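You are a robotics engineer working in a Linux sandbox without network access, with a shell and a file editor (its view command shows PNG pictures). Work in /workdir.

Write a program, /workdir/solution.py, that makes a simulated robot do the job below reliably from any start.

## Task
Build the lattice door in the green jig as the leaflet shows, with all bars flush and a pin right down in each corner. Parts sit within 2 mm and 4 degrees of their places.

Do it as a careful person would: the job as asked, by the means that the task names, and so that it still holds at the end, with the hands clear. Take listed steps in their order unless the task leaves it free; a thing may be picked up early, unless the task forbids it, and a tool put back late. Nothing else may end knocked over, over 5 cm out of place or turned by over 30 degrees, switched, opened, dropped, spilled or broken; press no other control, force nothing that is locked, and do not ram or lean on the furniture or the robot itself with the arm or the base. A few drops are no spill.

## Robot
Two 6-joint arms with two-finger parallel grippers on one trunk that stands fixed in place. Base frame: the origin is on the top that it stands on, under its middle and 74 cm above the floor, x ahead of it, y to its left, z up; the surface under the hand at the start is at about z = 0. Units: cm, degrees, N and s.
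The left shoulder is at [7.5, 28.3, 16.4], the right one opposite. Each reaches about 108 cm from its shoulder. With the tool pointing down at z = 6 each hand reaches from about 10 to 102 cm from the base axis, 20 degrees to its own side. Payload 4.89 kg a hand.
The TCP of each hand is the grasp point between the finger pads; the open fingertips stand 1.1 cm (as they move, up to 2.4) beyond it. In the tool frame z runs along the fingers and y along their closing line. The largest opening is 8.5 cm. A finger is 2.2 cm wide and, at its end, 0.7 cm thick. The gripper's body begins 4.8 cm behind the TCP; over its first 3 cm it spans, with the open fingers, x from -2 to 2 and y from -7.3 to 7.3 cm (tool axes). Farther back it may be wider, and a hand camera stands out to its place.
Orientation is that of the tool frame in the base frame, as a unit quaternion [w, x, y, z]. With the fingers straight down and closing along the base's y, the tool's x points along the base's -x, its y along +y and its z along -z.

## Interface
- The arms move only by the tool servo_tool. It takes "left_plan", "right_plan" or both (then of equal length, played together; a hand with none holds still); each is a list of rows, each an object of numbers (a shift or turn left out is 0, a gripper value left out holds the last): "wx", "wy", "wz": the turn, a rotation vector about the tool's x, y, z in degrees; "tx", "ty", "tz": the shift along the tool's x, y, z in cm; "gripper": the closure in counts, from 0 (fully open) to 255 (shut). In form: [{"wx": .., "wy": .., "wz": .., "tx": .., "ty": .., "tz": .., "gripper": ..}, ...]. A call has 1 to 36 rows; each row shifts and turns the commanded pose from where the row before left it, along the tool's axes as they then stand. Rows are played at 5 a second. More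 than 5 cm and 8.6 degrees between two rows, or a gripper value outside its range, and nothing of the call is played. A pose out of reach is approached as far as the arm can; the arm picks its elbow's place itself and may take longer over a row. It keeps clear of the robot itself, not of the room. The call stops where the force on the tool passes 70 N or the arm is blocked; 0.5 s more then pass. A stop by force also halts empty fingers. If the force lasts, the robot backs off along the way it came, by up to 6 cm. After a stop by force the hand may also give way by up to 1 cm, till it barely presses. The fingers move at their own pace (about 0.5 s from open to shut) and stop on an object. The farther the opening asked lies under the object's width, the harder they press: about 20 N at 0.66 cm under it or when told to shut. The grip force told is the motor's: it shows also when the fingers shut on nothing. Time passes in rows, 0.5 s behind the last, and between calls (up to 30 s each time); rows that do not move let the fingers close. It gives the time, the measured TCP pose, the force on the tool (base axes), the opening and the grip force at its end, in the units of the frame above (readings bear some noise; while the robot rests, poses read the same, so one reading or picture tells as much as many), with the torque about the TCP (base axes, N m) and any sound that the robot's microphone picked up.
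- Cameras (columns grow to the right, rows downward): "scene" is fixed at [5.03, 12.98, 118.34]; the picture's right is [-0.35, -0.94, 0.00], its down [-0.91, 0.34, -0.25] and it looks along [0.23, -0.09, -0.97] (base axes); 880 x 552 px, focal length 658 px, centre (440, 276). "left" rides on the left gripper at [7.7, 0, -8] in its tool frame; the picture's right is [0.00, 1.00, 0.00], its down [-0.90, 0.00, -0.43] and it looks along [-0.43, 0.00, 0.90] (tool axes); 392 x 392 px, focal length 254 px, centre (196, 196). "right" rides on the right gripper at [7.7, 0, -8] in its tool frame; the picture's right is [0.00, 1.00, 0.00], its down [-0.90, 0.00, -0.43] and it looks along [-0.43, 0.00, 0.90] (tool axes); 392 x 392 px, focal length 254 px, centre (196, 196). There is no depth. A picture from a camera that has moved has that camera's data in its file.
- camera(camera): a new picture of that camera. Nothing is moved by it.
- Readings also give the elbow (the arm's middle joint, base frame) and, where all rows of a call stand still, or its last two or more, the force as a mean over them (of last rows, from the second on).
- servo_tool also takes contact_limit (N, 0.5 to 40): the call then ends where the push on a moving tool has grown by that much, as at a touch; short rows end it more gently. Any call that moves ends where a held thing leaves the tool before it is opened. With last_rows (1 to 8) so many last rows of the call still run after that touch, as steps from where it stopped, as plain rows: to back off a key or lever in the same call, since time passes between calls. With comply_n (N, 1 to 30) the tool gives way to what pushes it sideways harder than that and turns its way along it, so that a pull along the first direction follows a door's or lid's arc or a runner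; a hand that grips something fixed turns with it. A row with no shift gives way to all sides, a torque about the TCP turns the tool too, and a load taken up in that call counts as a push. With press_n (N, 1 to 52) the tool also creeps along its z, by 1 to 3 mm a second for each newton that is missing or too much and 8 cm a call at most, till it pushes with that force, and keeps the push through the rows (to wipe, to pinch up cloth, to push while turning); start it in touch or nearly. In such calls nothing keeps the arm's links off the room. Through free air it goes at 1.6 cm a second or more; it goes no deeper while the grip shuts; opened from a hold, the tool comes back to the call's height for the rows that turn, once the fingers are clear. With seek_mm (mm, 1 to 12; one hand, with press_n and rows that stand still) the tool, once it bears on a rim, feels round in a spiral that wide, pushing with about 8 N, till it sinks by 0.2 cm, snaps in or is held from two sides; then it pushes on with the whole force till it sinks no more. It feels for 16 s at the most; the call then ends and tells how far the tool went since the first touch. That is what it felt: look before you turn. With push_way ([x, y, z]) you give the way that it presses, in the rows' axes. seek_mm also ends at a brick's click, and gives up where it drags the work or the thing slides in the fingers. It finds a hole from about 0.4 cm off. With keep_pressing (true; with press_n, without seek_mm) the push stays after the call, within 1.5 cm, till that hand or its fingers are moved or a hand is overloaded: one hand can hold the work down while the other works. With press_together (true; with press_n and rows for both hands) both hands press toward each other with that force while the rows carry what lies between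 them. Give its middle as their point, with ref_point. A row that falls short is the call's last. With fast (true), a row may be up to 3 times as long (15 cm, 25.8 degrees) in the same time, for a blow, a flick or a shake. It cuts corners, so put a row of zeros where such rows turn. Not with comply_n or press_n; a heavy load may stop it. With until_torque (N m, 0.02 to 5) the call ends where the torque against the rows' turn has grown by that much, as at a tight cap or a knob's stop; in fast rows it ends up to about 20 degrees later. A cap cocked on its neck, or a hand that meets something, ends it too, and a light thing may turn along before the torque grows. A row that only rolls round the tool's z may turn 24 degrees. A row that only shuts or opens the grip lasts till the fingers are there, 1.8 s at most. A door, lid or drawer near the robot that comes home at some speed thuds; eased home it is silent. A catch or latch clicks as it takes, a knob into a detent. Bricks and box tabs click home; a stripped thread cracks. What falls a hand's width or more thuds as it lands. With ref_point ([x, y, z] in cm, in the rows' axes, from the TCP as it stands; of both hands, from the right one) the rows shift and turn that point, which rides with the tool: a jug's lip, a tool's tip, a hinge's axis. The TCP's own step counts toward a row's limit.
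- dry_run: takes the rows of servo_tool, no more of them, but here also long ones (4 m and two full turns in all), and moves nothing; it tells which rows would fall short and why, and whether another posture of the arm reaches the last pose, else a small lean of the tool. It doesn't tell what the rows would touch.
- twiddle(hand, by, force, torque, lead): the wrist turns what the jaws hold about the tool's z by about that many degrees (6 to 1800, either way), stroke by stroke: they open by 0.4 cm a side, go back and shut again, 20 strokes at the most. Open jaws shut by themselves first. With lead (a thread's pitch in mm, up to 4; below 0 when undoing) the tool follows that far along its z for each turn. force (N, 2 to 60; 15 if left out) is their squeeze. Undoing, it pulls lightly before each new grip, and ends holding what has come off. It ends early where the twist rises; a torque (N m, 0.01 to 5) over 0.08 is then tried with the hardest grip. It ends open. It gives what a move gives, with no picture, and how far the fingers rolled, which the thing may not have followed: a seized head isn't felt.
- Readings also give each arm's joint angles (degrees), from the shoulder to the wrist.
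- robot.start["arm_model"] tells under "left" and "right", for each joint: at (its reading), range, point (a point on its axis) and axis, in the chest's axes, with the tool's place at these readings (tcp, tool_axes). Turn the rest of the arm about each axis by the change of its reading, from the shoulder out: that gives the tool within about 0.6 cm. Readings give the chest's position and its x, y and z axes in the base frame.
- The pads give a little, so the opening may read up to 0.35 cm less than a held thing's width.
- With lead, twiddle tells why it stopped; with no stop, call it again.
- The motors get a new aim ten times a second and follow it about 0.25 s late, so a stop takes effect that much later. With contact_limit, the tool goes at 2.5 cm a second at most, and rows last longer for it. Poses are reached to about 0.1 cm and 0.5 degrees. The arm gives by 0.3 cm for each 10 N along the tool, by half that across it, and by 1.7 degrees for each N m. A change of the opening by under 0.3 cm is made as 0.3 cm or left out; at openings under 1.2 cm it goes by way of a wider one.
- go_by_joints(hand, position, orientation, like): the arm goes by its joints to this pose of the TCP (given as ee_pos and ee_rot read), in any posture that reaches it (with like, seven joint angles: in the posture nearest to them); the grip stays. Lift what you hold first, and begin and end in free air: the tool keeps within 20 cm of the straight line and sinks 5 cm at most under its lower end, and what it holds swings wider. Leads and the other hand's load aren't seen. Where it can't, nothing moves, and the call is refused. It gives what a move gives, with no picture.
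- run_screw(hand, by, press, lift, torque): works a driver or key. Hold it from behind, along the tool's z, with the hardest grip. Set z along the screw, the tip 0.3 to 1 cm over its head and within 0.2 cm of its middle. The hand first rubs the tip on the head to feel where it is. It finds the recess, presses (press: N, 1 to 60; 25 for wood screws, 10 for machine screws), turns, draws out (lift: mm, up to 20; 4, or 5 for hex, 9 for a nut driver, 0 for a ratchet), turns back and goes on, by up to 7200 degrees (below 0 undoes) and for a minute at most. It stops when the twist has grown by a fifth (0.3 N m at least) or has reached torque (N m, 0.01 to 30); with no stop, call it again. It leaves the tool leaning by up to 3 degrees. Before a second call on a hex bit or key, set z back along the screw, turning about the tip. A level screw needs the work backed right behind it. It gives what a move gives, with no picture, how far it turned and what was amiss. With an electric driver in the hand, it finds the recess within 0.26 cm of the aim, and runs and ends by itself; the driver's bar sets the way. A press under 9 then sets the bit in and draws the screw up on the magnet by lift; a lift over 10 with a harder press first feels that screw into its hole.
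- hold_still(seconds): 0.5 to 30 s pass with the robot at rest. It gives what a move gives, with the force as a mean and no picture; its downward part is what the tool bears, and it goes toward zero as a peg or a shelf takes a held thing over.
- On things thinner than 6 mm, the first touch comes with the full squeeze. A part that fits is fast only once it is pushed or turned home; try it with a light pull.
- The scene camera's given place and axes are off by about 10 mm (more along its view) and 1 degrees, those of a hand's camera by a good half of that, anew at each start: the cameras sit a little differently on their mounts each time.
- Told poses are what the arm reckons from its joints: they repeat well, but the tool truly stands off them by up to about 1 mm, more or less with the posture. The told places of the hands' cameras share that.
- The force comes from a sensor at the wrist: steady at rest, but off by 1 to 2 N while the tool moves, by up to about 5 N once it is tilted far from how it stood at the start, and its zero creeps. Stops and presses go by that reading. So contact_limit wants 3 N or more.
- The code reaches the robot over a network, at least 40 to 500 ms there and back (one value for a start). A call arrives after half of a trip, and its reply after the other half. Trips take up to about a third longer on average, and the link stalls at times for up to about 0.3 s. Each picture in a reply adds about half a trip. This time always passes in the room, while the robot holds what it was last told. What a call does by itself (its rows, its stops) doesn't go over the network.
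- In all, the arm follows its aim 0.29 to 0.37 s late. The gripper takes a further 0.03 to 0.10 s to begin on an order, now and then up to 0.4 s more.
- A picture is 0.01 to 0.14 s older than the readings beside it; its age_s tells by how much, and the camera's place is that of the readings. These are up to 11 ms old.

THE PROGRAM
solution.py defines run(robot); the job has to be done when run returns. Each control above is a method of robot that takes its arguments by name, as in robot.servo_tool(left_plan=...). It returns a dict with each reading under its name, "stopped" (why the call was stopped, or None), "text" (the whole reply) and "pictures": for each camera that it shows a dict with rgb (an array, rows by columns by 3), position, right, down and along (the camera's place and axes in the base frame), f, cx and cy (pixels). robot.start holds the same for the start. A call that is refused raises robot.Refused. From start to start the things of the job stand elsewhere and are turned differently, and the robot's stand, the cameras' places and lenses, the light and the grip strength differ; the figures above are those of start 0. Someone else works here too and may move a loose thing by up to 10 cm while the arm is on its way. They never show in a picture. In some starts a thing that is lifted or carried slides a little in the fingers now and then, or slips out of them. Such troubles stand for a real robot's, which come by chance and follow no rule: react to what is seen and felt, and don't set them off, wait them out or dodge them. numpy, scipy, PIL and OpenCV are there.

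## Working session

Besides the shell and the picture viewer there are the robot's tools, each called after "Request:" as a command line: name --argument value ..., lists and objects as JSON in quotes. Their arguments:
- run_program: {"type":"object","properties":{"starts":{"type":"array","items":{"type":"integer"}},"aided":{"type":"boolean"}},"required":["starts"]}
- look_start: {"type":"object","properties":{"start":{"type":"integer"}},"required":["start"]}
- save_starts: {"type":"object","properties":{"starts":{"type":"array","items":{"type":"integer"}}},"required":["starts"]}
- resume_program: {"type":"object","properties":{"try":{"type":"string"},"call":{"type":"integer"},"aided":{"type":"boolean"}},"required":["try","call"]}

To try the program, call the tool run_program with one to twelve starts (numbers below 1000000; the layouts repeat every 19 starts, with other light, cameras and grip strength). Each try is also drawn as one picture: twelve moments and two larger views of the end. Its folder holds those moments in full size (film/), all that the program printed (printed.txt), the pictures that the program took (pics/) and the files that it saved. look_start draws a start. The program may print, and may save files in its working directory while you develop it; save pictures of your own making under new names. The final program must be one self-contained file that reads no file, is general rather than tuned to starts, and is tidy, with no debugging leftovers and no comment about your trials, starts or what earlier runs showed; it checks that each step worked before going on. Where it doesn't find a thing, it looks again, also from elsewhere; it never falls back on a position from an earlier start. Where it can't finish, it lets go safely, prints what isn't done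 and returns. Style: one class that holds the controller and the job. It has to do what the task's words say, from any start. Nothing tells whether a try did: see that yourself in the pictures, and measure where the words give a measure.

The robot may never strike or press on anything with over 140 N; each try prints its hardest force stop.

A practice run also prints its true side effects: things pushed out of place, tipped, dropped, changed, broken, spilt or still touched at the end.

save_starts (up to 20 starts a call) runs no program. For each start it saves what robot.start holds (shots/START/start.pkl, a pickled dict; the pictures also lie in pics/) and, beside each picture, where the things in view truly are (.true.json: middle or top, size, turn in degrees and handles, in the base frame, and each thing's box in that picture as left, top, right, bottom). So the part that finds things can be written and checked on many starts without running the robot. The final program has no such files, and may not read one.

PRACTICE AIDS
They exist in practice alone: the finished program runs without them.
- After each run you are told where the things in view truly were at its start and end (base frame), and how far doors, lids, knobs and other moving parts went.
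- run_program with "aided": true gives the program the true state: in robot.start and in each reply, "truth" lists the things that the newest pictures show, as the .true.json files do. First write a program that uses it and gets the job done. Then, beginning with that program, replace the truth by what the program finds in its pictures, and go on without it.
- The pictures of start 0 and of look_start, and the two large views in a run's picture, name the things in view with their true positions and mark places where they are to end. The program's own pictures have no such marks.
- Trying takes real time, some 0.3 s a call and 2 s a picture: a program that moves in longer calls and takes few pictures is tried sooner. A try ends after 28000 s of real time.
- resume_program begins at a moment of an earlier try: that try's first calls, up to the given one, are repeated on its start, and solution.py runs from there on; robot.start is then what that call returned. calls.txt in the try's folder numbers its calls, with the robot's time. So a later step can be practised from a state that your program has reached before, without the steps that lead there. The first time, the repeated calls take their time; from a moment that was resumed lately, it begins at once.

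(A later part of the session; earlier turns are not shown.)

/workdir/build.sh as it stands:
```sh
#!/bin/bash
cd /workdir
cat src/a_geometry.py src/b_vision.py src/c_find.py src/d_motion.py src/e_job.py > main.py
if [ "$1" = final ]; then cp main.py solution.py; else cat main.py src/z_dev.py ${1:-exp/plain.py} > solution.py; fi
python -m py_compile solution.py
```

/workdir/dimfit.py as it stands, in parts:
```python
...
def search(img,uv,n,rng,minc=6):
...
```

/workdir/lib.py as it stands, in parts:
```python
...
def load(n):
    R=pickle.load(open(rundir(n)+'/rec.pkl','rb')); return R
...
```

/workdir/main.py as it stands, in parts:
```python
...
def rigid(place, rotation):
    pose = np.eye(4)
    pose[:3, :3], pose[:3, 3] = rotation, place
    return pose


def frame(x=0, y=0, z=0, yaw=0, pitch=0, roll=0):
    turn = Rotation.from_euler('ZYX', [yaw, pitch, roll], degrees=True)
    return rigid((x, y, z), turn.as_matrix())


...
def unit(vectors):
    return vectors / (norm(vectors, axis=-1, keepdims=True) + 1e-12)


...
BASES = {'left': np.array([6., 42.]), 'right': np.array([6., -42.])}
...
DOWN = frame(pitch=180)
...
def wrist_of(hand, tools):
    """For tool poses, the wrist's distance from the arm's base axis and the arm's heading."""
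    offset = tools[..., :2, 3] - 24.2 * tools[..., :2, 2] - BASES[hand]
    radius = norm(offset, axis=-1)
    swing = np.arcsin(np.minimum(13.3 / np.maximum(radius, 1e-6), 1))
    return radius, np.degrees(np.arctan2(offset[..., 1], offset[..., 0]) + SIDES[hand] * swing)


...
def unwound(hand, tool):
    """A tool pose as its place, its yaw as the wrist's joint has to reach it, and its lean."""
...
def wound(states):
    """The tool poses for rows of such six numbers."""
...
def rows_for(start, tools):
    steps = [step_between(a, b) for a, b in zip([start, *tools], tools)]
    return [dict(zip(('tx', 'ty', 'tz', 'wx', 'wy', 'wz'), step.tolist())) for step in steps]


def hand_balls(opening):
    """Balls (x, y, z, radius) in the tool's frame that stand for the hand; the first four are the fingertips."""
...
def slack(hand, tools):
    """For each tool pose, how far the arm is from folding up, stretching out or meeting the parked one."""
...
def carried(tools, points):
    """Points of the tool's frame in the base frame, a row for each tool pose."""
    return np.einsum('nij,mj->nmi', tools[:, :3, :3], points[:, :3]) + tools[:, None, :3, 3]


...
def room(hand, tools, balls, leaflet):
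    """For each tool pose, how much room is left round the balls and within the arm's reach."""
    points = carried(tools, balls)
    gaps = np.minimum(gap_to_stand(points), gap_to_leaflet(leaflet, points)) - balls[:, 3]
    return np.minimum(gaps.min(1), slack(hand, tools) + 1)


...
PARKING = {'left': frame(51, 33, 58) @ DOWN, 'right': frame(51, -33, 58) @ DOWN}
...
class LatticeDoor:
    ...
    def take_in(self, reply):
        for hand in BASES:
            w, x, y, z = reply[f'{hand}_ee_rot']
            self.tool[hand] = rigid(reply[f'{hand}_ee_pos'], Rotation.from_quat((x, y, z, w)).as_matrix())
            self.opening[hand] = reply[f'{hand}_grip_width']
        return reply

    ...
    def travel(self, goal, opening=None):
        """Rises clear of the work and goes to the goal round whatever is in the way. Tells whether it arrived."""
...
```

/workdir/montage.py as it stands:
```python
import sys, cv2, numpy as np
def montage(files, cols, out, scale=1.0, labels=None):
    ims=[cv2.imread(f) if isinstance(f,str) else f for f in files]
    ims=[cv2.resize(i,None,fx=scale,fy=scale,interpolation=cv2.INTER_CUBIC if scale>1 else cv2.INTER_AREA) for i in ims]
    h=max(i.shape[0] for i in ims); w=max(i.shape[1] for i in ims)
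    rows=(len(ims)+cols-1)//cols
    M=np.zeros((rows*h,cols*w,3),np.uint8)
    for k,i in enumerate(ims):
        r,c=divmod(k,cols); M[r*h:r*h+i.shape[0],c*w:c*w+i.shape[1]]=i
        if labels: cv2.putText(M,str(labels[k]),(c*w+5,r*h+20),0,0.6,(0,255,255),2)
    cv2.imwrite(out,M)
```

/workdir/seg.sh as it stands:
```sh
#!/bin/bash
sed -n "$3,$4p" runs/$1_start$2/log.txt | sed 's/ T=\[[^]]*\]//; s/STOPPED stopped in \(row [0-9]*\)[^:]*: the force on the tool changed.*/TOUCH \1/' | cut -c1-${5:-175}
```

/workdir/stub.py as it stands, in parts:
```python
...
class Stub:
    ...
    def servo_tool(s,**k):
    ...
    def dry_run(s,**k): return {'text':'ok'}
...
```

```bash
cd /workdir; ./seg.sh 011 11 60 76;  echo; ./seg.sh 011 11 321 503 150 | grep -v 'dry \|^  #[0-9]* [lr]\['
```

```text
    leads [(0.9, 28.2, 30.0, 0), (0.88, 38.0, 36.0, 6), (0.32, 39.8, -18.2, 6), (0.32, 8.0, -16.8, 88)]
  #55 l[9]  t=88 p=[30.09, 29.94, 17.62] F=[0.5, 0.8, 0.5] w=8.51/0.1  
  #56 shot 23
    leads [(0.93, 27.8, 30.0, 0), (0.7, 38.2, 36.0, 6), (0.19, 51.8, 40.2, 22)]
    seen [28.044 30.041  0.896  0.002 -0.008 -0.173] 0.9003589130364932
  #57 dry every row is in reach
    grasp 1.8282958563852831 [-0.413  0.    -1.835  0.    10.     0.   ]
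  #58 l[3]  t=91 p=[29.23, 30.06, 7.38] F=[0.6, 0.0, 0.2] w=3.36/0.1  
  #59 shot 24
    late look [-0.003  0.03  -0.    -0.002 -0.012  0.028] 0.7439915777850943
  #60 l[5] {'contact_limit': 6} t=94 p=[28.56, 30.01, 2.98] F=[0.3, -0.1, 0.2] w=3.36/0.1 STOPPED stopped in row 5 (left hand): the force on the tool passed its limit at 70 N 
    at grasp [-0.061 -0.059 -0.263  0.452  0.004  0.239]
  #61 l[1]  t=96 p=[28.55, 30.01, 2.98] F=[0.15, 0.25, 0.88] w=2.6/30.8  
  #62 l[15]  t=99 p=[26.28, 10.5, 8.49] F=[0.5, 0.5, -1.0] w=2.6/30.9  
  #63 shot 25
    in hand [ 0.001 -0.001 -0.002  0.003 -0.003  0.04 ] [-0.008  0.006 -0.165 -0.001  0.155  0.052] [21.1 18.8] 0.88 [ 0. -0. -0.] 23.2
  #64 l[9] {'contact_limit': 7} t=103 p=[26.26, 10.48, 4.19] F=[0.0, -0.2, 0.5] w=2.6/31.0 TOUCH row 9

  #216 shot 61
    leads [(0.93, 33.0, 43.2, -4)]
    seen [32.72  43.296  0.603 89.951 -3.336 -3.342] 0.7240280035029316
    grasp 10.260437858376095 [-4.    1.98  0.   90.    0.   -0.  ]
  #219 shot 62
    late look [-0.01   0.046 -0.004  0.002  0.003  0.072] 0.7730349261042041
    at grasp [ 0.027  0.014 -0.036  0.112  0.064  0.107]
    hand over 1.200873268070218 [-3.963  2.026  0.    90.    -0.22  -0.22 ] [ 1.9   0.   -1.98  0.    0.    0.  ]
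  #223 shot 63
    in hand [ 0.055 -0.1    0.015  0.011  0.017  0.041] [-0.684 -0.082  0.022 -0.     0.036  0.001] [ 1.9 -7.3] 0.76 [   0. -127. -127.] 5.9
    at grasp [ 0.016 -0.116  0.05   0.167  0.234 -0.015]
  #231 shot 64
    in hand [-0.043 -0.036 -0.    -0.    -0.002  0.339] [-0.013 -0.037 -0.037 -0.001 -0.234  0.341] [-4.2 -5.8] 0.17 [   0. -127. -127.] 11.4
    hand over 2.2497536324252976 [  -1.834    1.947   -0.028   -0.341 -127.193  127.226] [   4.      0.     -1.98   -0.     -0.   -180.  ]
  #233 shot 65
    in hand [-0.063 -0.073  0.013  0.012 -0.032 -0.236] [-0.064 -0.075  0.04   0.001  0.084 -0.284] [6.4 5.2] 0.77 [ 0.  0. -0.] 5.8
    at grasp [-0.064 -0.036  0.02   0.346 -0.054 -0.041]
  #241 shot 66
    in hand [ 0.004  0.032  0.    -0.001  0.002  0.021] [ 0.048  0.032 -0.008 -0.001  0.936 -0.036] [11.3  7.1] 0.76 [  -0.   -0. -180.] 11.9
    down [-0.025  0.037  0.073  0.065 -0.138  0.045] 0
    top -0.009381293595768447
== done long bar at call 246 (real 1482 s, cpu 48 s)
    leads [(1.0, 49.4, 7.0, -90), (0.97, 44.4, -24.6, 0), (0.94, 39.8, -44.8, 40), (0.94, 47.0, -31.6, 12), (0.6, 25.2, -21.0, -90), (0.56, 22.8, -21.
  #248 shot 67
    leads [(1.0, 49.4, 6.8, -90)]
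    seen [ 49.398   6.926   0.602 -69.23   69.368 -69.37 ] 0.6407993149757385
  #250 shot 68
    propped [49.398  6.941  0.573  0.005 -0.012 89.881] 0.7630680504004919
    propped [49.406  6.942  0.575 -0.841 -0.932 89.932] 0.7503404908586315
    grasp 2.10962047662271 [   1.9     0.     -1.98   -0.     -0.   -180.  ]
  #253 shot 69
    late look [ 0.005 -0.004 -0.001 -0.006 -0.003  0.054] 0.913156709074974
  #257 shot 70
    leads [(1.0, 49.4, 6.9, -90)]
    seen [ 49.389   6.944   0.602 -69.219  69.385 -69.388] 0.7362454033949796
    grasp 10.546200934709187 [  4.    -1.98  -0.   -90.     0.     0.  ]
  #260 shot 71
    late look [-0.013 -0.031  0.003 -0.004 -0.024 -0.144] 0.4985328126190274
    at grasp [ 0.048  0.09  -0.107 -0.087 -0.095  0.045]
    hand over 2.172165300407548 [  4.048  -2.037  -0.    -90.     -0.075   0.075] [  -1.9    -0.     -1.98   -0.     -0.   -180.  ]
  #264 shot 72
    in hand [ 0.029 -0.03   0.004 -0.002  0.003 -0.052] [ 0.027 -0.007  0.006 -0.    -0.707  0.009] [-2.4  2.4] 0.6 [90.  0. -0.] 3.3
    at grasp [ 0.072  0.016 -0.015  0.104  0.079 -0.013]
  #272 shot 73
    in hand [-0.074  0.019 -0.    -0.     0.001  0.002] [-0.074  0.016  0.004  0.     1.126  0.062] [-0.1  0.7] 0.8 [90.  0.  0.] 8.2
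    down [ 0.001  0.016  1.181  0.124 -0.266 -0.085] 0
    wiggled [-0.035 -0.02   0.707  0.124  0.192 -0.2  ]
    wiggled [-0.011 -0.054  0.703  0.124  0.078 -0.085]
    wiggled [-0.005 -0.072  0.707  0.009  0.192  0.03 ]
  #278 shot 74
    in hand [-0.008  0.001 -0.     0.001  0.001  0.008] [-0.006 -0.    -0.013  0.002  1.087  0.057] [1.3 0.9] 0.85 [180.  -0.  -0.] 6.0
    down [ 0.031  0.002  1.132 -0.104  0.079 -0.421] 0
    wiggled [-0.089 -0.04   0.703  0.24   0.652 -0.305]
    wiggled [-0.085 -0.069  0.689  0.125  0.537 -0.191]
    wiggled [-0.057 -0.073  0.681  0.125  0.308 -0.076]
    top 0.559789387255099
  #288 shot 75
  #290 shot 76
    leads [(0.63, 35.2, 5.4, 0)]
    leads [(0.65, 35.2, 6.4, 0), (0.22, 21.0, -21.6, 56), (0.21, 25.0, -21.6, -90), (0.2, 22.6, -22.6, -90), (0.18, 21.4, -22.6, 76), (0.16, 23.8, -21
  #292 shot 77
    leads [(0.6, 35.0, 5.4, 0)]
    seen [ 34.998   5.376   0.6    -0.     -0.    179.787] 0.5
  #294 shot 78
    propped [ 35.156   5.384   0.612   0.279 179.997   0.004] 0.17718466618802184
    propped [  34.953    5.634    3.021 -178.586    0.245   -0.17 ] 0.6936260865602365
    grasp 14.794742873542086 [   5.9    -0.      1.98 -180.     -0.      0.  ]
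  #297 shot 79
    late look [-0.011  0.002 -0.001 -0.     0.004 -0.023] 0.5537256728288261
    at grasp [-0.002 -0.017  0.01   0.154 -0.118  0.093]
    hand over 10.269199714638537 [   5.898   -0.       1.99  -180.      -0.       0.185] [ -4.    -1.98   0.   -90.     0.     0.  ]
  #301 shot 80
    in hand [-0.02  -0.012 -0.    -0.     0.001 -0.083] [ 0.423 -0.013 -0.059 -0.001 -2.069 -0.044] [10.7  1.6] 0.43 [90. -0. -0.] 13.2
    at grasp [-0.068 -0.003  0.026  0.072  0.173  0.054]
    hand over 2.1253001555880324 [ -4.068  -1.961  -0.005 -89.928   0.179  -0.093] [   1.9     0.     -1.98   -0.     -0.   -180.  ]
  #309 shot 81
    in hand [-0.076  0.018  0.019 -0.001  0.021  0.02 ] [-0.963  0.096  0.034  0.01   0.075 -0.116] [2.8 7.3] 0.35 [  -0. -127.  127.] 4.6
    at grasp [-0.09  -0.011  0.005 -0.109  0.367 -0.012]
  #317 shot 82
    in hand [ 0.157  0.031 -0.001 -0.001  0.     0.153] [ 0.043  0.036 -0.097 -0.     0.097  0.147] [-3.3 -3.4] 0.85 [90. -0. -0.] 10.9
    hand over 3.223777396046979 [   2.093    2.004   -0.008   -0.55  -127.286  127.044] [  -5.9    -0.     -1.98   -0.     -0.   -180.  ]
  #319 shot 83
    in hand [-0.024 -0.06   0.008  0.007 -0.008 -0.086] [-0.028 -0.068  0.013 -0.001  0.009 -0.129] [0.8 2.3] 0.75 [-0.  0. -0.] 2.4
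    at grasp [-0.04   0.026 -0.035 -0.262 -0.035  0.118]
  #327 shot 84
    in hand [-0.034 -0.033  0.     0.    -0.     0.033] [ 0.078 -0.016  0.132 -0.001 -0.62  -0.076] [4.4 5.9] 0.67 [  -0.  127. -127.] 4.3
    down [-0.023 -0.055  0.03  -0.201 -0.04   0.48 ] 0
    top -0.01009943692334847
== done short bar at call 332 (real 2383 s, cpu 71 s)
```

```bash
cd /workdir; cat > t4.py <<'E'
exec(open('lib.py').read())
ims=[load((11,a))['shots'][b]['rgb'][:,:,::-1].copy() for a,b in ((11,61),(11,67),(11,68),(11,73),(11,77),(11,78))]
montage(ims,3,'view/m.png',1.3,list(range(6)))
E
python t4.py
```

```text
(no output)
```

View /workdir/view/m.png

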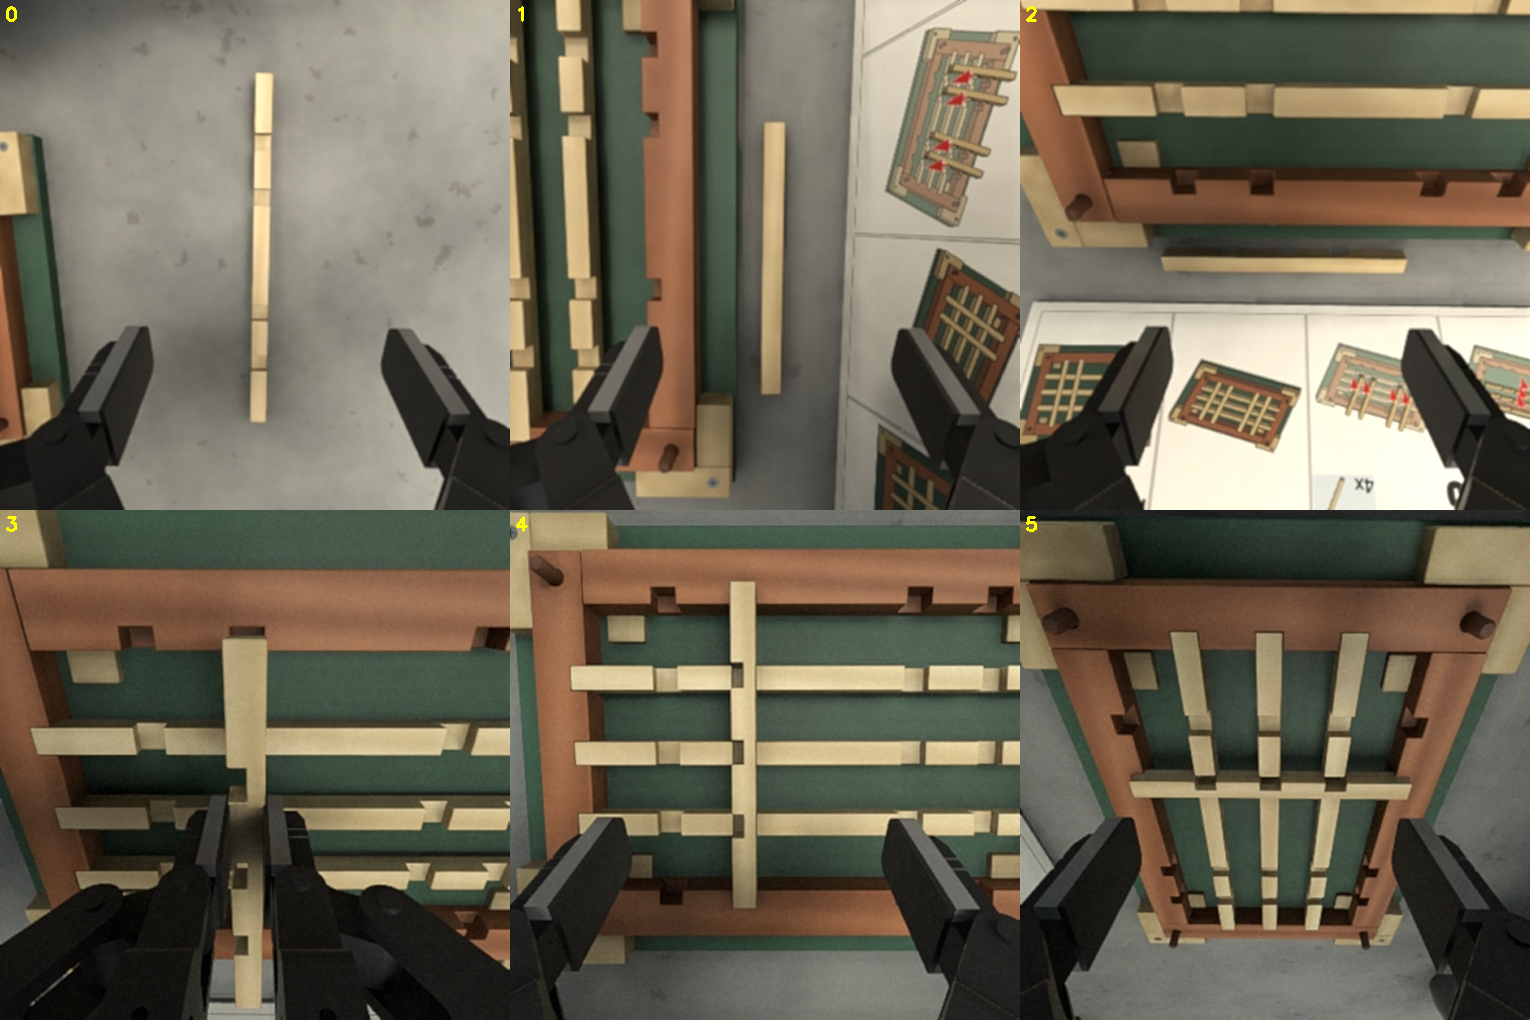

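```bash
cd /workdir; ./seg.sh 011 16 185 335 235 | sed 's/right hand would fall short: row [0-9, ]*/R-short /; s/left hand would fall short: row [0-9, ]*/L-short /; s/F=\[[^]]*\]//' | grep -v 'shot ' | cut -c1-200
```

```text
    leads [(0.97, 21.7, -24.0, 0), (0.93, 16.2, -39.9, 0), (0.83, 39.7, 23.6, 0), (0.79, 43.0, 23.4, 0), (0.7, 24.1, -29.2, 0), (0.69, 24.1, -32.8, 0)]
  #130 r[13]  t=230 p=[21.24, -24.76, 11.13]  w=8.51/0.0  
    leads [(1.0, 24.1, -32.8, 0), (1.0, 24.9, -28.9, 0), (1.0, 20.8, -24.3, 0)]
  #132 r[12]  t=234 p=[20.84, -24.32, 9.89]  w=8.51/0.0  
    seen [ 21.312 -24.007   1.351] [0.718 0.004 0.696] 0.8846413379908251
  #134 dry every row is in reach
    grasp 1.2097517889508653 [-0.    0.   -2.83  0.    0.   15.  ]
  #135 r[7]  t=237 p=[27.3, -24.0, 7.11]  w=1.47/0.1  
    late look [ 0.015 -0.     0.    -0.083  0.039 -0.   ] 0.9897454649209976
  #137 r[6] {'contact_limit': 6} t=241 p=[24.1, -23.95, 4.12]  w=1.47/0.1 TOUCH row 6
  #138 r[3]  t=242 p=[27.4, -24.06, 7.16]  w=1.47/0.0  
  #139 r[16]  t=246 p=[21.3, -24.86, 11.38]  w=8.48/0.0  
    leads [(1.0, 21.0, -24.3, 0), (1.0, 23.9, -32.8, 0), (0.99, 24.1, -29.0, 0)]
  #141 r[12]  t=250 p=[20.94, -24.38, 9.83]  w=8.48/0.0  
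    seen [ 21.319 -24.024   1.305] [ 0.724 -0.005  0.69 ] 0.8850460524360337
  #143 dry R-short (row 4: the arm would meet the robot's body; short by 0.2 cm and 7.0 degrees; another posture of the arm reaches the l
  #144 dry R-short (row 4: the arm would meet the robot's body; short by 0.3 cm and 8.0 degrees; another posture of the arm reaches the last 
  #145 dry R-short (row 4: the arm would meet the robot's body; short by 0.1 cm and 3.0 degrees; another posture of the arm reaches the last 
  #146 dry every row is in reach
    grasp 4.306895455779223 [   0.935    0.251   -2.624   34.361    4.524 -161.656]
  #147 r[22]  t=257 p=[24.19, -23.35, 7.39]  w=1.52/0.0  
    late look [ 0.051  0.039 -0.021  0.     0.058 -0.   ] 0.8578564651448417
  #149 r[4] {'contact_limit': 6} t=260 p=[22.62, -23.68, 4.15]  w=1.52/0.4 TOUCH row 4
    at grasp [-0.142  0.013 -0.391  0.033  0.071  0.365]
  #150 r[1]  t=261 p=[22.72, -23.73, 4.24]  w=0.0/31.1  
  #151 r[1]  t=262 p=[22.75, -23.74, 4.27]  w=1.52/0.1  
  #152 r[2]  t=264 p=[24.17, -23.34, 7.35]  w=1.47/0.0  
  #153 r[12]  t=267 p=[21.35, -24.88, 11.33]  w=8.51/0.1  
    leads [(1.0, 18.0, -21.7, 0), (1.0, 24.6, -28.4, 0), (1.0, 23.9, -32.8, 0)]
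  #155 r[12]  t=270 p=[17.94, -21.82, 9.93]  w=8.51/0.1  
    seen [ 18.997 -21.552   0.421] [-0.951 -0.309  0.   ] 0.9788456454886296
  #157 dry every row is in reach
    grasp 10.3934655462509 [   2.269   -0.       1.893 -164.438   -0.      73.213]
  #158 r[6]  t=274 p=[24.63, -19.69, 7.1]  w=1.44/0.1  
    late look [-0.049  0.002  0.007 -0.037  0.003  0.   ] 0.9677628052837035
  #160 r[7] {'contact_limit': 6} t=277 p=[20.73, -21.0, 2.76]  w=1.44/0.1  
    at grasp [ 0.064 -0.01   0.029  0.039  0.127  0.08 ]
  #161 r[1]  t=278 p=[20.75, -20.97, 2.78]  w=0.77/42.7  
  #162 r[15]  t=282 p=[41.51, -14.34, 8.88]  w=0.77/42.6  
    pin in hand [  43.741  -13.738    7.027 -178.367  -23.529   -0.022]
  #164 r[9] {'contact_limit': 7} t=286 p=[41.48, -14.36, 5.45]  w=0.77/42.7  
    down [ 0.003  0.044 -0.795  0.021 -0.022 -0.064] 0.825092668028526
  #165 r[4]  t=287 p=[41.44, -14.38, 8.0]  w=1.44/0.0  
  #166 r[1]  t=289 p=[41.45, -14.38, 8.0]  w=0.0/30.4  
  #167 r[2] {'contact_limit': 10} t=290 p=[42.73, -13.91, 7.06]  w=0.0/30.7  
  #168 r[5] {'press_n': 10} t=292 p=[42.72, -13.92, 6.75]  w=0.0/33.2  
    top -0.08386228297491183
== done pin at call 168 (real 845 s, cpu 33 s)
  #169 r[12]  t=295 p=[21.51, -39.44, 10.16]  w=8.51/0.0  
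    leads [(0.95, 16.4, -39.9, 0), (0.93, 24.6, -31.9, 0)]
  #171 r[19]  t=300 p=[20.15, -33.03, 17.62]  w=8.51/0.0  
    seen [ 16.197 -39.911   1.6  ] [0. 0. 1.] 0.988118668521444
  #173 dry R-short (row 1: the arm would meet the robot's body; short by 0.4 cm and 4.0 degrees; another posture of the arm reaches the last pose)
  #174 dry R-short (row 1: the arm would meet the robot's body; short by 0.3 cm and 4.0 degrees; another posture of the arm reaches the last pos
  #175 dry R-short (row 1: the arm would meet the robot's body; short by 0.3 cm and 3.0 degrees; another posture of the arm reaches the last
  #176 dry R-short (row 1: the arm would meet the robot's body; short by 0.3 cm and 4.0 degrees; another posture of the arm reaches the last
  #177 dry R-short (row 1: the arm would meet the robot's body; short by 0.5 cm and 4.0 degrees; no clear posture reaches the last pose from here; it do
  #178 dry R-short (row 1: the arm would meet the robot's body; short by 0.4 cm and 4.0 degrees; another posture of the arm reaches the last pose)
  #179 dry R-short (row 1: the arm would meet the robot's body; short by 0.3 cm and 3.0 degrees; another posture of the arm reaches the last
  #180 dry R-short (row 2: the arm would meet the robot's body; short by 0.5 cm and 8.0 degrees; no clear posture reaches the last pose
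    no grasp [7.175 7.21  7.252 7.277]
  #181 r[15]  t=307 p=[51.25, -33.02, 57.74]  w=8.51/0.0  
  #182 l[24]  t=313 p=[19.41, -40.07, 11.08]  w=8.51/0.0  
    leads [(0.88, 16.3, -39.9, 0)]
  #184 l[21]  t=318 p=[18.13, -39.24, 9.79]  w=8.51/0.0  
    seen [ 16.219 -39.918   1.602] [-0. -0.  1.] 0.8457671387904778
  #186 dry L-short (row 1: the arm would meet the other arm; short by 2.6 cm and 3.0 degrees; no clear posture reaches the last pose from here)
  #187 dry L-short (row 1: the arm would meet the other arm; short by 1.2 cm and 6.0 degrees; no clear posture reaches the last pose from here; it does with the tool turned by [-12.0, 9.0, 2.0] degree
  #188 dry L-short (row 1: the arm would meet the other arm; short by 0.6 cm and 5.0 degrees; no clear posture reaches the last pose from here)
  #189 dry L-short (row 1: the arm would meet the other arm; short by 0.3 cm and 5.0 degrees; no clear posture reaches the last pose from here)
  #190 dry L-short (row 3: the arm would meet the robot's body; short by 0.6 cm and 0.0 degrees; no clear posture reaches the last pose from here; it does with the tool turned by [4.0, 14.0, -4.0] deg
  #191 dry every row is in reach
    grasp 3.1852340874588165 [  0.838   0.484  -2.624   6.282 -23.446  29.556]
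  #192 l[3]  t=322 p=[18.53, -39.48, 7.37]  w=1.44/0.1  
    late look [ 0.005 -0.023  0.002  0.023  0.013 -0.   ] 0.7851513734983934
  #194 l[5] {'contact_limit': 6} t=324 p=[17.82, -39.59, 5.72]  w=1.44/0.0  left hand out of reach, approached as far as the arm can: row 4 (row 4: the arm would meet the robot's body; short by 0.7 cm
  #195 l[1]  t=326 p=[18.56, -39.5, 7.44]  w=1.44/0.1  
  #196 l[24]  t=331 p=[19.39, -40.05, 11.15]  w=8.48/0.1  
    leads [(0.9, 16.2, -39.9, 0)]
  #198 l[21]  t=337 p=[18.13, -39.24, 9.67]  w=8.48/0.1  
    seen [ 16.19  -39.902   1.601] [-0. -0.  1.] 0.9143518954071246
  #200 dry L-short (row 1: the arm would meet the other arm; short by 0.1 cm and 8.0 degrees; another posture of the arm reaches the 
  #201 dry L-short (row 1: the arm would meet the other arm; short by 0.1 cm and 8.0 degrees; another posture of the arm reac
  #202 dry L-short (row 1: the arm would meet the other arm; short by 0.2 cm and 8.0 degrees; another posture of the arm reaches 
  #203 dry L-short (row 1: the arm would meet the other arm; short by 0.2 cm and 8.0 degrees; no clear posture reaches the last pose from
  #204 dry L-short (row 1: the arm would meet the other arm; short by 0.2 cm and 8.0 degrees; another posture of the arm 
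  #205 dry L-short (row 1: the arm would meet the other arm; short by 0.2 cm and 8.0 degrees; another posture of the arm reaches the 
  #206 dry L-short (row 1: the arm would meet the other arm; short by 0.1 cm and 8.0 degrees; another posture of the arm reac
  #207 dry L-short (row 1: the arm would meet the other arm; short by 0.2 cm and 8.0 degrees; no clear posture reache
    no grasp [5.578 5.629 5.999 6.06 ]
  #208 l[25]  t=345 p=[38.79, 23.13, 11.42]  w=8.48/0.1  
    leads [(1.0, 44.6, 13.2, 0)]
  #210 l[12]  t=349 p=[44.68, 13.22, 9.84]  w=8.48/0.1  
    seen [43.699 13.727  1.597] [ 0. -0.  1.] 0.8936921187986929
  #212 dry every row is in reach
    grasp 22.00483192208036 [ -0.    -0.    -2.83  -0.     0.   -30.  ]
  #213 l[8]  t=353 p=[43.66, 13.71, 7.4]  w=1.52/0.1  
    late look [ 0.01  -0.026 -0.012  0.006  0.007  0.   ] 0.475
  #215 l[3] {'contact_limit': 6} t=355 p=[43.67, 13.71, 5.46]  w=1.52/0.0 TOUCH row 3
  #216 l[1]  t=356 p=[43.7, 13.7, 7.39]  w=1.52/0.0  
  #217 l[5]  t=358 p=[42.8, 13.42, 11.65]  w=8.51/0.0  
    leads [(0.55, 45.5, 14.0, 0)]
  #219 l[12]  t=361 p=[45.52, 14.09, 9.82]  w=8.51/0.1  
  #221 l[14]  t=365 p=[42.21, 22.91, 11.69]  w=8.51/0.0  
    leads [(1.0, 44.4, 13.2, 0)]
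  #223 l[12]  t=369 p=[44.38, 13.15, 9.8]  w=8.51/0.0  
    seen [43.689 13.727  1.6  ] [ 0. -0.  1.] 0.925
  #225 dry every row is in reach
    grasp 22.642016601333246 [ -0.    -0.    -2.83  -0.     0.   -30.  ]
  #226 l[5]  t=372 p=[43.68, 13.71, 7.46]  w=1.52/0.1  
    late look [ 0.013 -0.015 -0.005  0.002  0.004  0.   ] 0.475
  #228 l[3] {'contact_limit': 6} t=374 p=[43.68, 13.69, 5.45]  w=1.52/0.0 TOUCH row 3
  #229 l[2]  t=376 p=[43.66, 13.71, 7.49]  w=1.52/0.1  
  #230 l[6]  t=378 p=[42.85, 13.51, 11.63]  w=8.51/0.1  
    leads [(0.65, 44.7, 13.8, 0)]
  #232 l[12]  t=381 p=[44.69, 13.82, 9.78]  w=8.51/0.0  
  #234 l[14]  t=385 p=[51.05, 32.98, 57.95]  w=8.51/0.2  
  #235 r[14]  t=389 p=[23.4, -29.71, 11.66]  w=8.51/0.0  
    leads [(1.0, 25.2, -32.5, 0), (0.98, 25.4, -28.1, 0)]
  #237 r[12]  t=392 p=[25.38, -28.12, 9.81]  w=8.51/0.1  
    seen [ 24.007 -29.239   1.996] [-0.  0.  1.] 0.7050857914892085
  #239 dry every row is in reach
```

```bash
cd /workdir; python - <<'E'
import pickle
s=pickle.load(open('shots/16/start.pkl','rb'))
import json
print(json.dumps(s['arm_model']['right'])[:1500])
print(s['right_joint angles'],s['right_elbow'])
E
head -c 1500 explore_base.py; ls exp
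```

```text
{"at": [-5.27, 0.51, 0.0, 93.81, 94.33, 90.01, -5.24], "range": [[-170.0, 170.0], [-95.0, 112.0], [0.0, 0.0], [2.0, 164.0], [-66.0, 273.0], [-170.0, 170.0], [-175.0, 175.0]], "point": [[6.0, -42.0, 0.0], [7.27, -28.26, 0.0], [7.27, -28.26, 0.0], [6.44, -41.34, 42.5], [45.36, -44.92, 39.55], [46.53, -32.28, 39.55], [56.49, -33.2, 29.55]], "axis": [[0.0, 0.0, 1.0], [0.0918, 0.9958, 0.0], [0.0, 0.0, 0.0], [0.0918, 0.9958, 0.0], [-0.0918, -0.9958, 0.0], [-0.9958, 0.0918, -0.0002], [0.0002, -0.0002, -1.0]], "slides": [false, false, false, false, false, false, false], "tcp": [56.49, -33.2, 15.35], "tool_axes": [[-1.0, 0.0005, -0.0002], [0.0005, 1.0, -0.0002], [0.0002, -0.0002, -1.0]]}
[-5.3, 0.5, 0.0, 93.8, 94.3, 90.0, -5.2] [6.43, -41.29, 58.92]
import numpy as np, pickle, time
from scipy.spatial.transform import Rotation as Rot
DOWN=np.diag([-1.,1.,-1.])
def rz(a): return Rot.from_euler('z',a,degrees=True).as_matrix()
def ry(a): return Rot.from_euler('y',a,degrees=True).as_matrix()
def rx(a): return Rot.from_euler('x',a,degrees=True).as_matrix()
def q2R(q): return Rot.from_quat([q[1],q[2],q[3],q[0]]).as_matrix()
CAM=np.array([7.7,0,-8.]); ALONG=np.array([-0.43,0,0.903])
class X:
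    def __init__(s,robot):
        s.r=robot; s.last=robot.start; s.log=[]; s.shots=[]; s.cmd={h:s.pose(h) for h in ('left','right')}
    def pose(s,h): return np.array(s.last[h+'_ee_pos']), q2R(s.last[h+'_ee_rot'])
    def call(s,name,**k):
        t=time.time(); r=getattr(s.r,name)(**k)
        if 'left_ee_pos' in r: s.last=r
        s.log.append((name,k,{a:b for a,b in r.items() if a!='pictures'},list(r.get('pictures',{}))))
        return r
    def rows(s,h,wps,step=4.5,ang=8.0):
        p,R=s.pose(h); rows=[]
        for p1,R1 in wps:
            p1=np.array(p1,float); rv=Rot.from_matrix(R.T@R1).as_rotvec(degrees=True)
            n=max(1,int(np.ceil(max(np.linalg.norm(p1-p)/step,np.linalg.norm(rv)/ang))))
            d=(p1-p)/n; dR=Rot.from_rotvec(rv/n,degrees=True).as_matrix()
            for i in range(n):
                t=R.T@d; w=rv/n
                rows.append(dict(tx=t[0],ty=t[1],tz=t[2],wx=w[0],wy=w[1],wz=w[2])); R=R@dR
            p=p1
        s.cmd[h]=(p,R)
        return [{a:float(b) for a,b in r.items()} for r in rows]
   e1.py
e2.py
mix.py
plain.py
```

```bash
cd /workdir; cat > exp/reach.py <<'E'

def experiment(job):
    import re
    plans = {f'{hand}_plan': rows_for(job.tool[hand], wound(np.linspace(
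        unwound(hand, job.tool[hand]), unwound(hand, PARKING[hand]), 21)[1:])) for hand in BASES}
    job.take_in(job.robot.servo_tool(**plans))
    rng = np.random.default_rng(int(abs(job.robot.start['left_ee_pos'][0]) * 100))
    data = []
    for opening in (8.53, 1.5):
        job.travel(frame(45, -42, 25) @ DOWN, opening)
        for n in range(330):
            az = rng.uniform(-50, 85); r = rng.uniform(6, 14); z = rng.choice([rng.uniform(2.5, 6), rng.uniform(4, 22)])
            out = np.array([np.cos(np.radians(az)), np.sin(np.radians(az)), 0])
            lean = rng.uniform(0, 52); ld = np.radians(az + rng.normal(0, 70))
            R = Rotation.from_rotvec(lean * np.array([-np.sin(ld), np.cos(ld), 0]), degrees=True).as_matrix()
            far = rigid(np.r_[BASES['right'], z] + (r + 27) * out, R)
            hd = wrist_of('right', far @ DOWN)[1]
            far = far @ frame(yaw=hd - 20 + rng.uniform(-135, 145)) @ DOWN
            first = list(wound(np.linspace(unwound('right', job.here), unwound('right', far), 7)[1:]))
            tools = first + [frame(*(-k * out)) @ far for k in range(1, 28)]
            text = job.robot.r.dry_run(right_plan=rows_for(job.here, tools))['text']
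            data.append((opening, np.array(tools), text))
    pickle.dump(data, open('reach.pkl', 'wb'))
E
./build.sh exp/reach.py
```

```text
(no output)
```

Request:
run_program --starts '[16,14]' --aided true

```text
start 16: the program ran to its end; ended at 113 s after 663 calls; force stops 0; side effects: none; picture: runs/012_start16/film.png
truly, at the start (base frame, cm): long frame stile middle [30.2, 22.8, 0.9], turned -3.0 degrees; short frame rail middle [55.1, -31.2, 0.9], turned -75.0 degrees; long frame stile middle [37.0, 28.0, 0.9], turned 0.0 degrees; short frame rail middle [36.5, -22.3, 0.9], turned -2.0 degrees; long lattice bar middle [42.1, 34.1, 0.6], turned 180.0 degrees; long lattice bar middle [37.0, 37.5, 0.6], turned 0.0 degrees; long lattice bar middle [33.5, 50.2, 0.6], turned -51.0 degrees; short lattice bar middle [36.8, -30.7, 0.6], turned 2.0 degrees; short lattice bar middle [41.4, -36.0, 0.6], turned -3.0 degrees; short lattice bar middle [45.1, -51.7, 0.6], turned -91.0 degrees; short lattice bar middle [53.0, 0.3, 0.6], turned 80.0 degrees; corner pin middle [21.3, -24.0, 1.3], turned 100.0 degrees; corner pin middle [24.0, -29.2, 2.0], turned -90.0 degrees; corner pin middle [24.0, -32.8, 2.0], turned -90.0 degrees; corner pin middle [16.2, -39.9, 1.6], turned 24.0 degrees; leaflet middle [70.6, 5.5, 13.3], turned -92.0 degrees
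truly, at the end (base frame, cm): long frame stile middle [30.2, 22.8, 0.9], turned -3.0 degrees; short frame rail middle [55.1, -31.2, 0.9], turned -75.0 degrees; long frame stile middle [37.0, 28.0, 0.9], turned 0.0 degrees; short frame rail middle [36.5, -22.3, 0.9], turned -2.0 degrees; long lattice bar middle [42.1, 34.1, 0.6], turned 180.0 degrees; long lattice bar middle [37.0, 37.5, 0.6], turned 0.0 degrees; long lattice bar middle [33.5, 50.2, 0.6], turned -51.0 degrees; short lattice bar middle [36.8, -30.7, 0.6], turned 2.0 degrees; short lattice bar middle [41.4, -36.0, 0.6], turned -3.0 degrees; short lattice bar middle [45.1, -51.7, 0.6], turned -91.0 degrees; short lattice bar middle [53.0, 0.3, 0.6], turned 80.0 degrees; corner pin middle [21.3, -24.0, 1.3], turned 100.0 degrees; corner pin middle [24.0, -29.2, 2.0], turned -90.0 degrees; corner pin middle [24.0, -32.8, 2.0], turned -90.0 degrees; corner pin middle [16.2, -39.9, 1.6], turned 24.0 degrees
built 0 ['  #2 r[9]  t=7 p=[45.03, -42.03, 25.01] F=[-0.4, 0.4, 0.6] T=[-0.06, -0.05, 0.02] w=8.51/0.1  ', '  #3 r[1]  t=61 p=[45.04, -42.02, 25.01] F=[-0.5, 0.4, 0.2] T=[-0.05, -0.07, 0.01] w=1.47/0.1  ', 'real 478.8561544418335 calls 3']

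start 14: the program ran to its end; ended at 249 s after 663 calls; force stops 0; side effects: none; picture: runs/012_start14/film.png
truly, at the start (base frame, cm): long frame stile middle [35.3, 37.0, 0.9], turned -179.0 degrees; short frame rail middle [16.9, -7.9, 0.9], turned 79.0 degrees; long frame stile middle [46.5, 11.0, 0.9], turned 4.0 degrees; short frame rail middle [38.5, -39.7, 0.9], turned 148.0 degrees; long lattice bar middle [32.6, 18.9, 0.6], turned -1.0 degrees; long lattice bar middle [30.1, 22.3, 0.6], turned 1.0 degrees; long lattice bar middle [43.3, 27.0, 0.6], turned -4.0 degrees; short lattice bar middle [45.1, -50.2, 0.6], turned -11.0 degrees; short lattice bar middle [34.7, -62.5, 0.6], turned -91.0 degrees; short lattice bar middle [41.8, -64.2, 0.6], turned -71.0 degrees; short lattice bar middle [52.2, -15.3, 0.6], turned -76.0 degrees; corner pin middle [17.6, -27.4, 1.6], turned 19.0 degrees; corner pin middle [24.0, -44.2, 2.0], turned -90.0 degrees; corner pin middle [24.0, -47.8, 2.0], turned -90.0 degrees; corner pin middle [17.3, -43.3, 1.6], turned -168.0 degrees; leaflet middle [69.2, -15.9, 13.3], turned -92.0 degrees
truly, at the end (base frame, cm): long frame stile middle [35.3, 37.0, 0.9], turned -179.0 degrees; short frame rail middle [16.9, -7.9, 0.9], turned 79.0 degrees; long frame stile middle [46.5, 11.0, 0.9], turned 4.0 degrees; short frame rail middle [38.5, -39.7, 0.9], turned 148.0 degrees; long lattice bar middle [32.6, 18.9, 0.6], turned -1.0 degrees; long lattice bar middle [30.1, 22.3, 0.6], turned 1.0 degrees; long lattice bar middle [43.3, 27.0, 0.6], turned -4.0 degrees; short lattice bar middle [45.1, -50.2, 0.6], turned -11.0 degrees; short lattice bar middle [34.7, -62.5, 0.6], turned -91.0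 degrees; short lattice bar middle [41.8, -64.2, 0.6], turned -71.0 degrees; short lattice bar middle [52.2, -15.3, 0.6], turned -76.0 degrees; leaflet middle [69.2, -15.9, 13.3], turned -92.0 degrees
built 0 ['  #2 r[9]  t=10 p=[45.23, -41.97, 24.97] F=[0.8, 0.4, 0.7] T=[-0.04, 0.13, -0.01] w=8.51/0.0  ', '  #3 r[1]  t=130 p=[45.04, -41.94, 24.93] F=[0.7, 0.3, 0.8] T=[-0.04, 0.1, -0.01] w=1.52/0.0  ', 'real 837.557213306427 calls 3']
```

```bash
cd /workdir; cat > r1.py <<'E'
exec(open('lib.py').read())
import re,collections
D=sum([pickle.load(open(f,'rb')) for f in glob.glob('runs/012_*/reach.pkl')],[])
S=[]
cnt=collections.Counter()
for op,tools,text in D:
    m=re.search(r'\(row (\d+): ([^;]*);',text)
    k=int(m[1])-1 if m else len(tools); why=m[2] if m else 'ok'
    cnt[(why,k<6)]+=1
    S.append((op,tools,k,why))
print(cnt)
for why in set(s[3] for s in S)-{'ok'}:
  for op in (8.53,1.5):
    b=[s[1][s[2]] for s in S if s[3]==why and 6<s[2] and s[0]==op]
    if b: print(why,op,len(b),np.percentile(slack('right',np.array(b)),[0,5,25,50,75,95,100]).round(1), np.percentile(room('right',np.array(b),hand_balls(op),frame(100,0)),[0,5,25,50,75,95,100]).round(1))
pickle.dump(S,open('reach_S.pkl','wb'))
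E
python r1.py
```

```text
Counter({("the arm would meet the robot's body", False): 1202, ('ok', False): 83, ("the arm would meet the robot's body", True): 35})
the arm would meet the robot's body 8.53 609 [-6.9 -3.6 -1.2 -0.7  0.2  1.5 11.1] [-5.9 -2.6 -0.2  0.3  1.1  2.2  3.3]
the arm would meet the robot's body 1.5 586 [-6.7 -4.9 -2.3 -1.1 -0.6  0.9 15.4] [-5.7 -3.9 -1.3 -0.1  0.4  1.7  3.7]
```

```bash
cd /workdir; cat > r2.py <<'E'
exec(open('lib.py').read())
from scipy.optimize import least_squares
S=pickle.load(open('reach_S.pkl','rb'))
B=[(s[0],s[1][s[2]-1],s[1][s[2]]) for s in S if s[3]!='ok' and s[2]>6]
op=np.array([b[0] for b in B]); T=np.array([(b[1]+b[2])/2 for b in B])
def armframe(T):
    r,h=wrist_of('right',T)
    F=np.array([inv(frame(6,-42,16.4,a)) for a in h]); L=F@T   # x ahead, y toward the shoulder's offset
    f=L[:,:3,2]; W=L[:,:3,3]-24.2*f
    link=10*unit(np.c_[-f[:,2],0*h,f[:,0]]); P4=W-link
    d=np.hypot(P4[:,0],P4[:,2]); a=np.arctan2(P4[:,2],P4[:,0])+np.arccos(np.clip((42.5**2+d*d-39.2**2)/(2*42.5*d),-1,1))
    E=42.5*np.c_[np.cos(a),0*a,np.sin(a)]
    return L,W,P4,E,d,np.degrees(a)
L,W,P4,E,d,a=armframe(T)
sl=slack('right',T)
cam=carried(L,np.array([[7.7,0,-8.]]))[:,0]; tcp=L[:,:3,3]
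if __name__=='__main__':
    import matplotlib; 
E
cat > r3.py <<'E'
exec(open('r2.py').read().split("if __name__")[0])
print('span',np.percentile(d,[0,5,25,50,75,100]).round(1),'upper arm angle',np.percentile(a,[0,5,50,95,100]).round())
idx=np.argsort(-sl)
for i in np.r_[idx[:14],idx[60:66],idx[-10:]]:
    print(round(sl[i],1),op[i],'tcp',tcp[i].round(1),'cam',cam[i].round(1),'W',W[i].round(1),'P4',P4[i][[0,2]].round(1),'d',d[i].round(1),'a',a[i].round(), 'base',T[i,:2,3].round(1))
E
python r3.py
```

```text
span [14.  14.8 15.4 18.4 22.8 36.3] upper arm angle [ 66.  95. 120. 145. 172.]
15.2 1.5 tcp [ 31.9   6.1 -10.6] cam [38.4 14.  -6.2] W [37.7 13.3 11.7] P4 [28.  14.3] d 31.5 a 89.0 base [ 9.5 -9.7]
10.6 8.53 tcp [34.  -2.9 -8.2] cam [37.4 -3.   2.4] W [42.9 13.3  7.4] P4 [34.2 12.4] d 36.3 a 79.0 base [16.5 -9.5]
3.4 8.53 tcp [14.9 -3.9  4.6] cam [ 9.9 -3.2 14.5] W [12.  13.3 21.3] P4 [ 2.1 19.6] d 19.8 a 151.0 base [ 19.3 -34.2]
2.9 8.53 tcp [ 14.   14.2 -13.8] cam [ 9.9 13.  -3.6] W [23.1 13.3  8.6] P4 [13.8 12.3] d 18.5 a 109.0 base [ 25.4 -37.4]
2.8 1.5 tcp [21.  16.1 -1.7] cam [13.8 21.2  5. ] W [13.5 13.3 21.1] P4 [ 4. 18.] d 18.4 a 145.0 base [ 30.9 -51. ]
2.8 8.53 tcp [ 14.8   0.8 -10.7] cam [17.7 -0.6 -0. ] W [27.6 13.3  5.6] P4 [19.8 11.8] d 23.0 a 97.0 base [ 20.8 -43.1]
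2.8 8.53 tcp [ 13.3   6.4 -12.6] cam [13.  15.  -5.5] W [25.8 13.3  6.9] P4 [17.4 12.3] d 21.3 a 102.0 base [ 16.5 -31.6]
2.6 8.53 tcp [15.3  2.6 -1.3] cam [12.5 12.6  2.6] W [14.3 13.3 20.4] P4 [ 4.4 20. ] d 20.5 a 144.0 base [ 21.4 -44.2]
2.6 1.5 tcp [ 14.7   8.9 -11.6] cam [ 9.6 10.9 -2. ] W [21.7 13.3 11.1] P4 [12.1 14. ] d 18.6 a 116.0 base [ 10.8 -25.5]
2.6 8.53 tcp [ 10.8   9.8 -13.8] cam [12.1 16.4 -4.9] W [27.8 13.3  3.1] P4 [20.8 10.2] d 23.1 a 92.0 base [ 20.4 -44.8]
2.5 8.53 tcp [ 14.5   1.5 -12.5] cam [21.1 -1.3 -4.1] W [27.1 13.3  4.4] P4 [19.1 10.4] d 21.8 a 95.0 base [ 18.1 -33.9]
2.5 8.53 tcp [ 13.9   5.5 -13.7] cam [20.6  1.3 -5.9] W [23.3 13.3  7.2] P4 [14.2 11.3] d 18.1 a 106.0 base [ 16.5 -31.4]
2.4 1.5 tcp [14.2 -2.7 -4.1] cam [8.8 5.5 1.1] W [19.4 13.3 13.3] P4 [ 9.8 16.2] d 18.9 a 126.0 base [ 14.4 -30.2]
2.4 8.53 tcp [ 14.9  20.1 -10.7] cam [10.3 14.1 -2.6] W [21.2 13.3 11.6] P4 [11.6 14.3] d 18.4 a 118.0 base [ 25.3 -58. ]
1.8 8.53 tcp [ 16.   13.8 -11.5] cam [ 9.8 14.1 -2.3] W [20.1 13.3 12.3] P4 [10.3 14. ] d 17.4 a 121.0 base [ 26.2 -48.2]
1.8 1.5 tcp [ 13.2  15.  -11.9] cam [ 9.6 13.5 -1.5] W [23.4 13.3 10. ] P4 [14.3 14.2] d 20.2 a 111.0 base [ 22.5 -30.6]
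1.7 8.53 tcp [ 12.5  18.6 -12.7] cam [ 9.4 13.3 -3.4] W [22.8 13.3  8.6] P4 [13.8 12.9] d 18.9 a 110.0 base [ 28.3 -44.3]
1.7 8.53 tcp [ 15.8   8.2 -12. ] cam [10.  11.  -2.9] W [20.9 13.3 11.1] P4 [11.1 13.3] d 17.3 a 117.0 base [ 22.3 -34.7]
1.7 8.53 tcp [ 14.6  -1.  -11.4] cam [14.8 -1.3 -0.3] W [22.8 13.3  6.3] P4 [13.8 10.5] d 17.3 a 105.0 base [ 20.5 -44. ]
1.7 8.53 tcp [ 16.7  11.7 -11.2] cam [10.2 11.3 -2.2] W [20.  13.3 12.7] P4 [10.1 14.1] d 17.3 a 122.0 base [ 22.4 -29.9]
-5.1 1.5 tcp [ 9.6 10.8  1.7] cam [ 4.3 14.6 10.7] W [14.7 13.3 25.2] P4 [ 4.9 27.3] d 27.8 a 144.0 base [ 18.1 -34.1]
-5.2 1.5 tcp [ 9.  12.9  4.5] cam [ 2.1 14.4 13.1] W [10.9 13.3 28.6] P4 [ 0.9 29.4] d 29.5 a 151.0 base [ 10.5 -27. ]
-5.3 8.53 tcp [ 9.9 13.9 -1.3] cam [ 3.4 15.1  7.6] W [12.9 13.3 22.7] P4 [ 3. 24.] d 24.2 a 148.0 base [ 13.7 -26.8]
-5.3 1.5 tcp [ 9.6 11.4  1.3] cam [ 1.8 13.1  9. ] W [ 9.1 13.3 25.4] P4 [-0.9 25.2] d 25.2 a 157.0 base [ 13.9 -29.4]
-5.6 8.53 tcp [ 8.8 10.1  1.2] cam [ 6.2 13.1 11.6] W [20.9 13.3 22. ] P4 [12.2 27. ] d 29.6 a 129.0 base [ 18.1 -36.3]
-5.9 8.53 tcp [ 6.9 16.8 -5.8] cam [ 7.6 13.4  4.8] W [24.6 13.3 10.4] P4 [17.8 17.8] d 25.2 a 110.0 base [ 23.7 -37.8]
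-5.9 8.53 tcp [ 9.  11.9 -1.9] cam [ 3.8 12.1  7.9] W [15.6 13.3 21.3] P4 [ 6. 24.] d 24.8 a 141.0 base [  8.1 -27.2]
-6.2 8.53 tcp [ 7.6 13.9  5. ] cam [ 6.2 11.3 15.7] W [21.4 13.3 24.9] P4 [13.2 30.6] d 33.3 a 128.0 base [ 20.2 -49. ]
-6.2 8.53 tcp [ 9.  13.9  1.6] cam [ 2.5 14.1 10.6] W [12.5 13.3 25.5] P4 [ 2.6 27. ] d 27.1 a 149.0 base [ 20.1 -33.2]
-6.4 8.53 tcp [ 7.9 10.8  2.4] cam [17.6  6.   4.9] W [24.7 13.3 19.7] P4 [17.6 26.6] d 31.9 a 118.0 base [ 13.7 -31. ]
```

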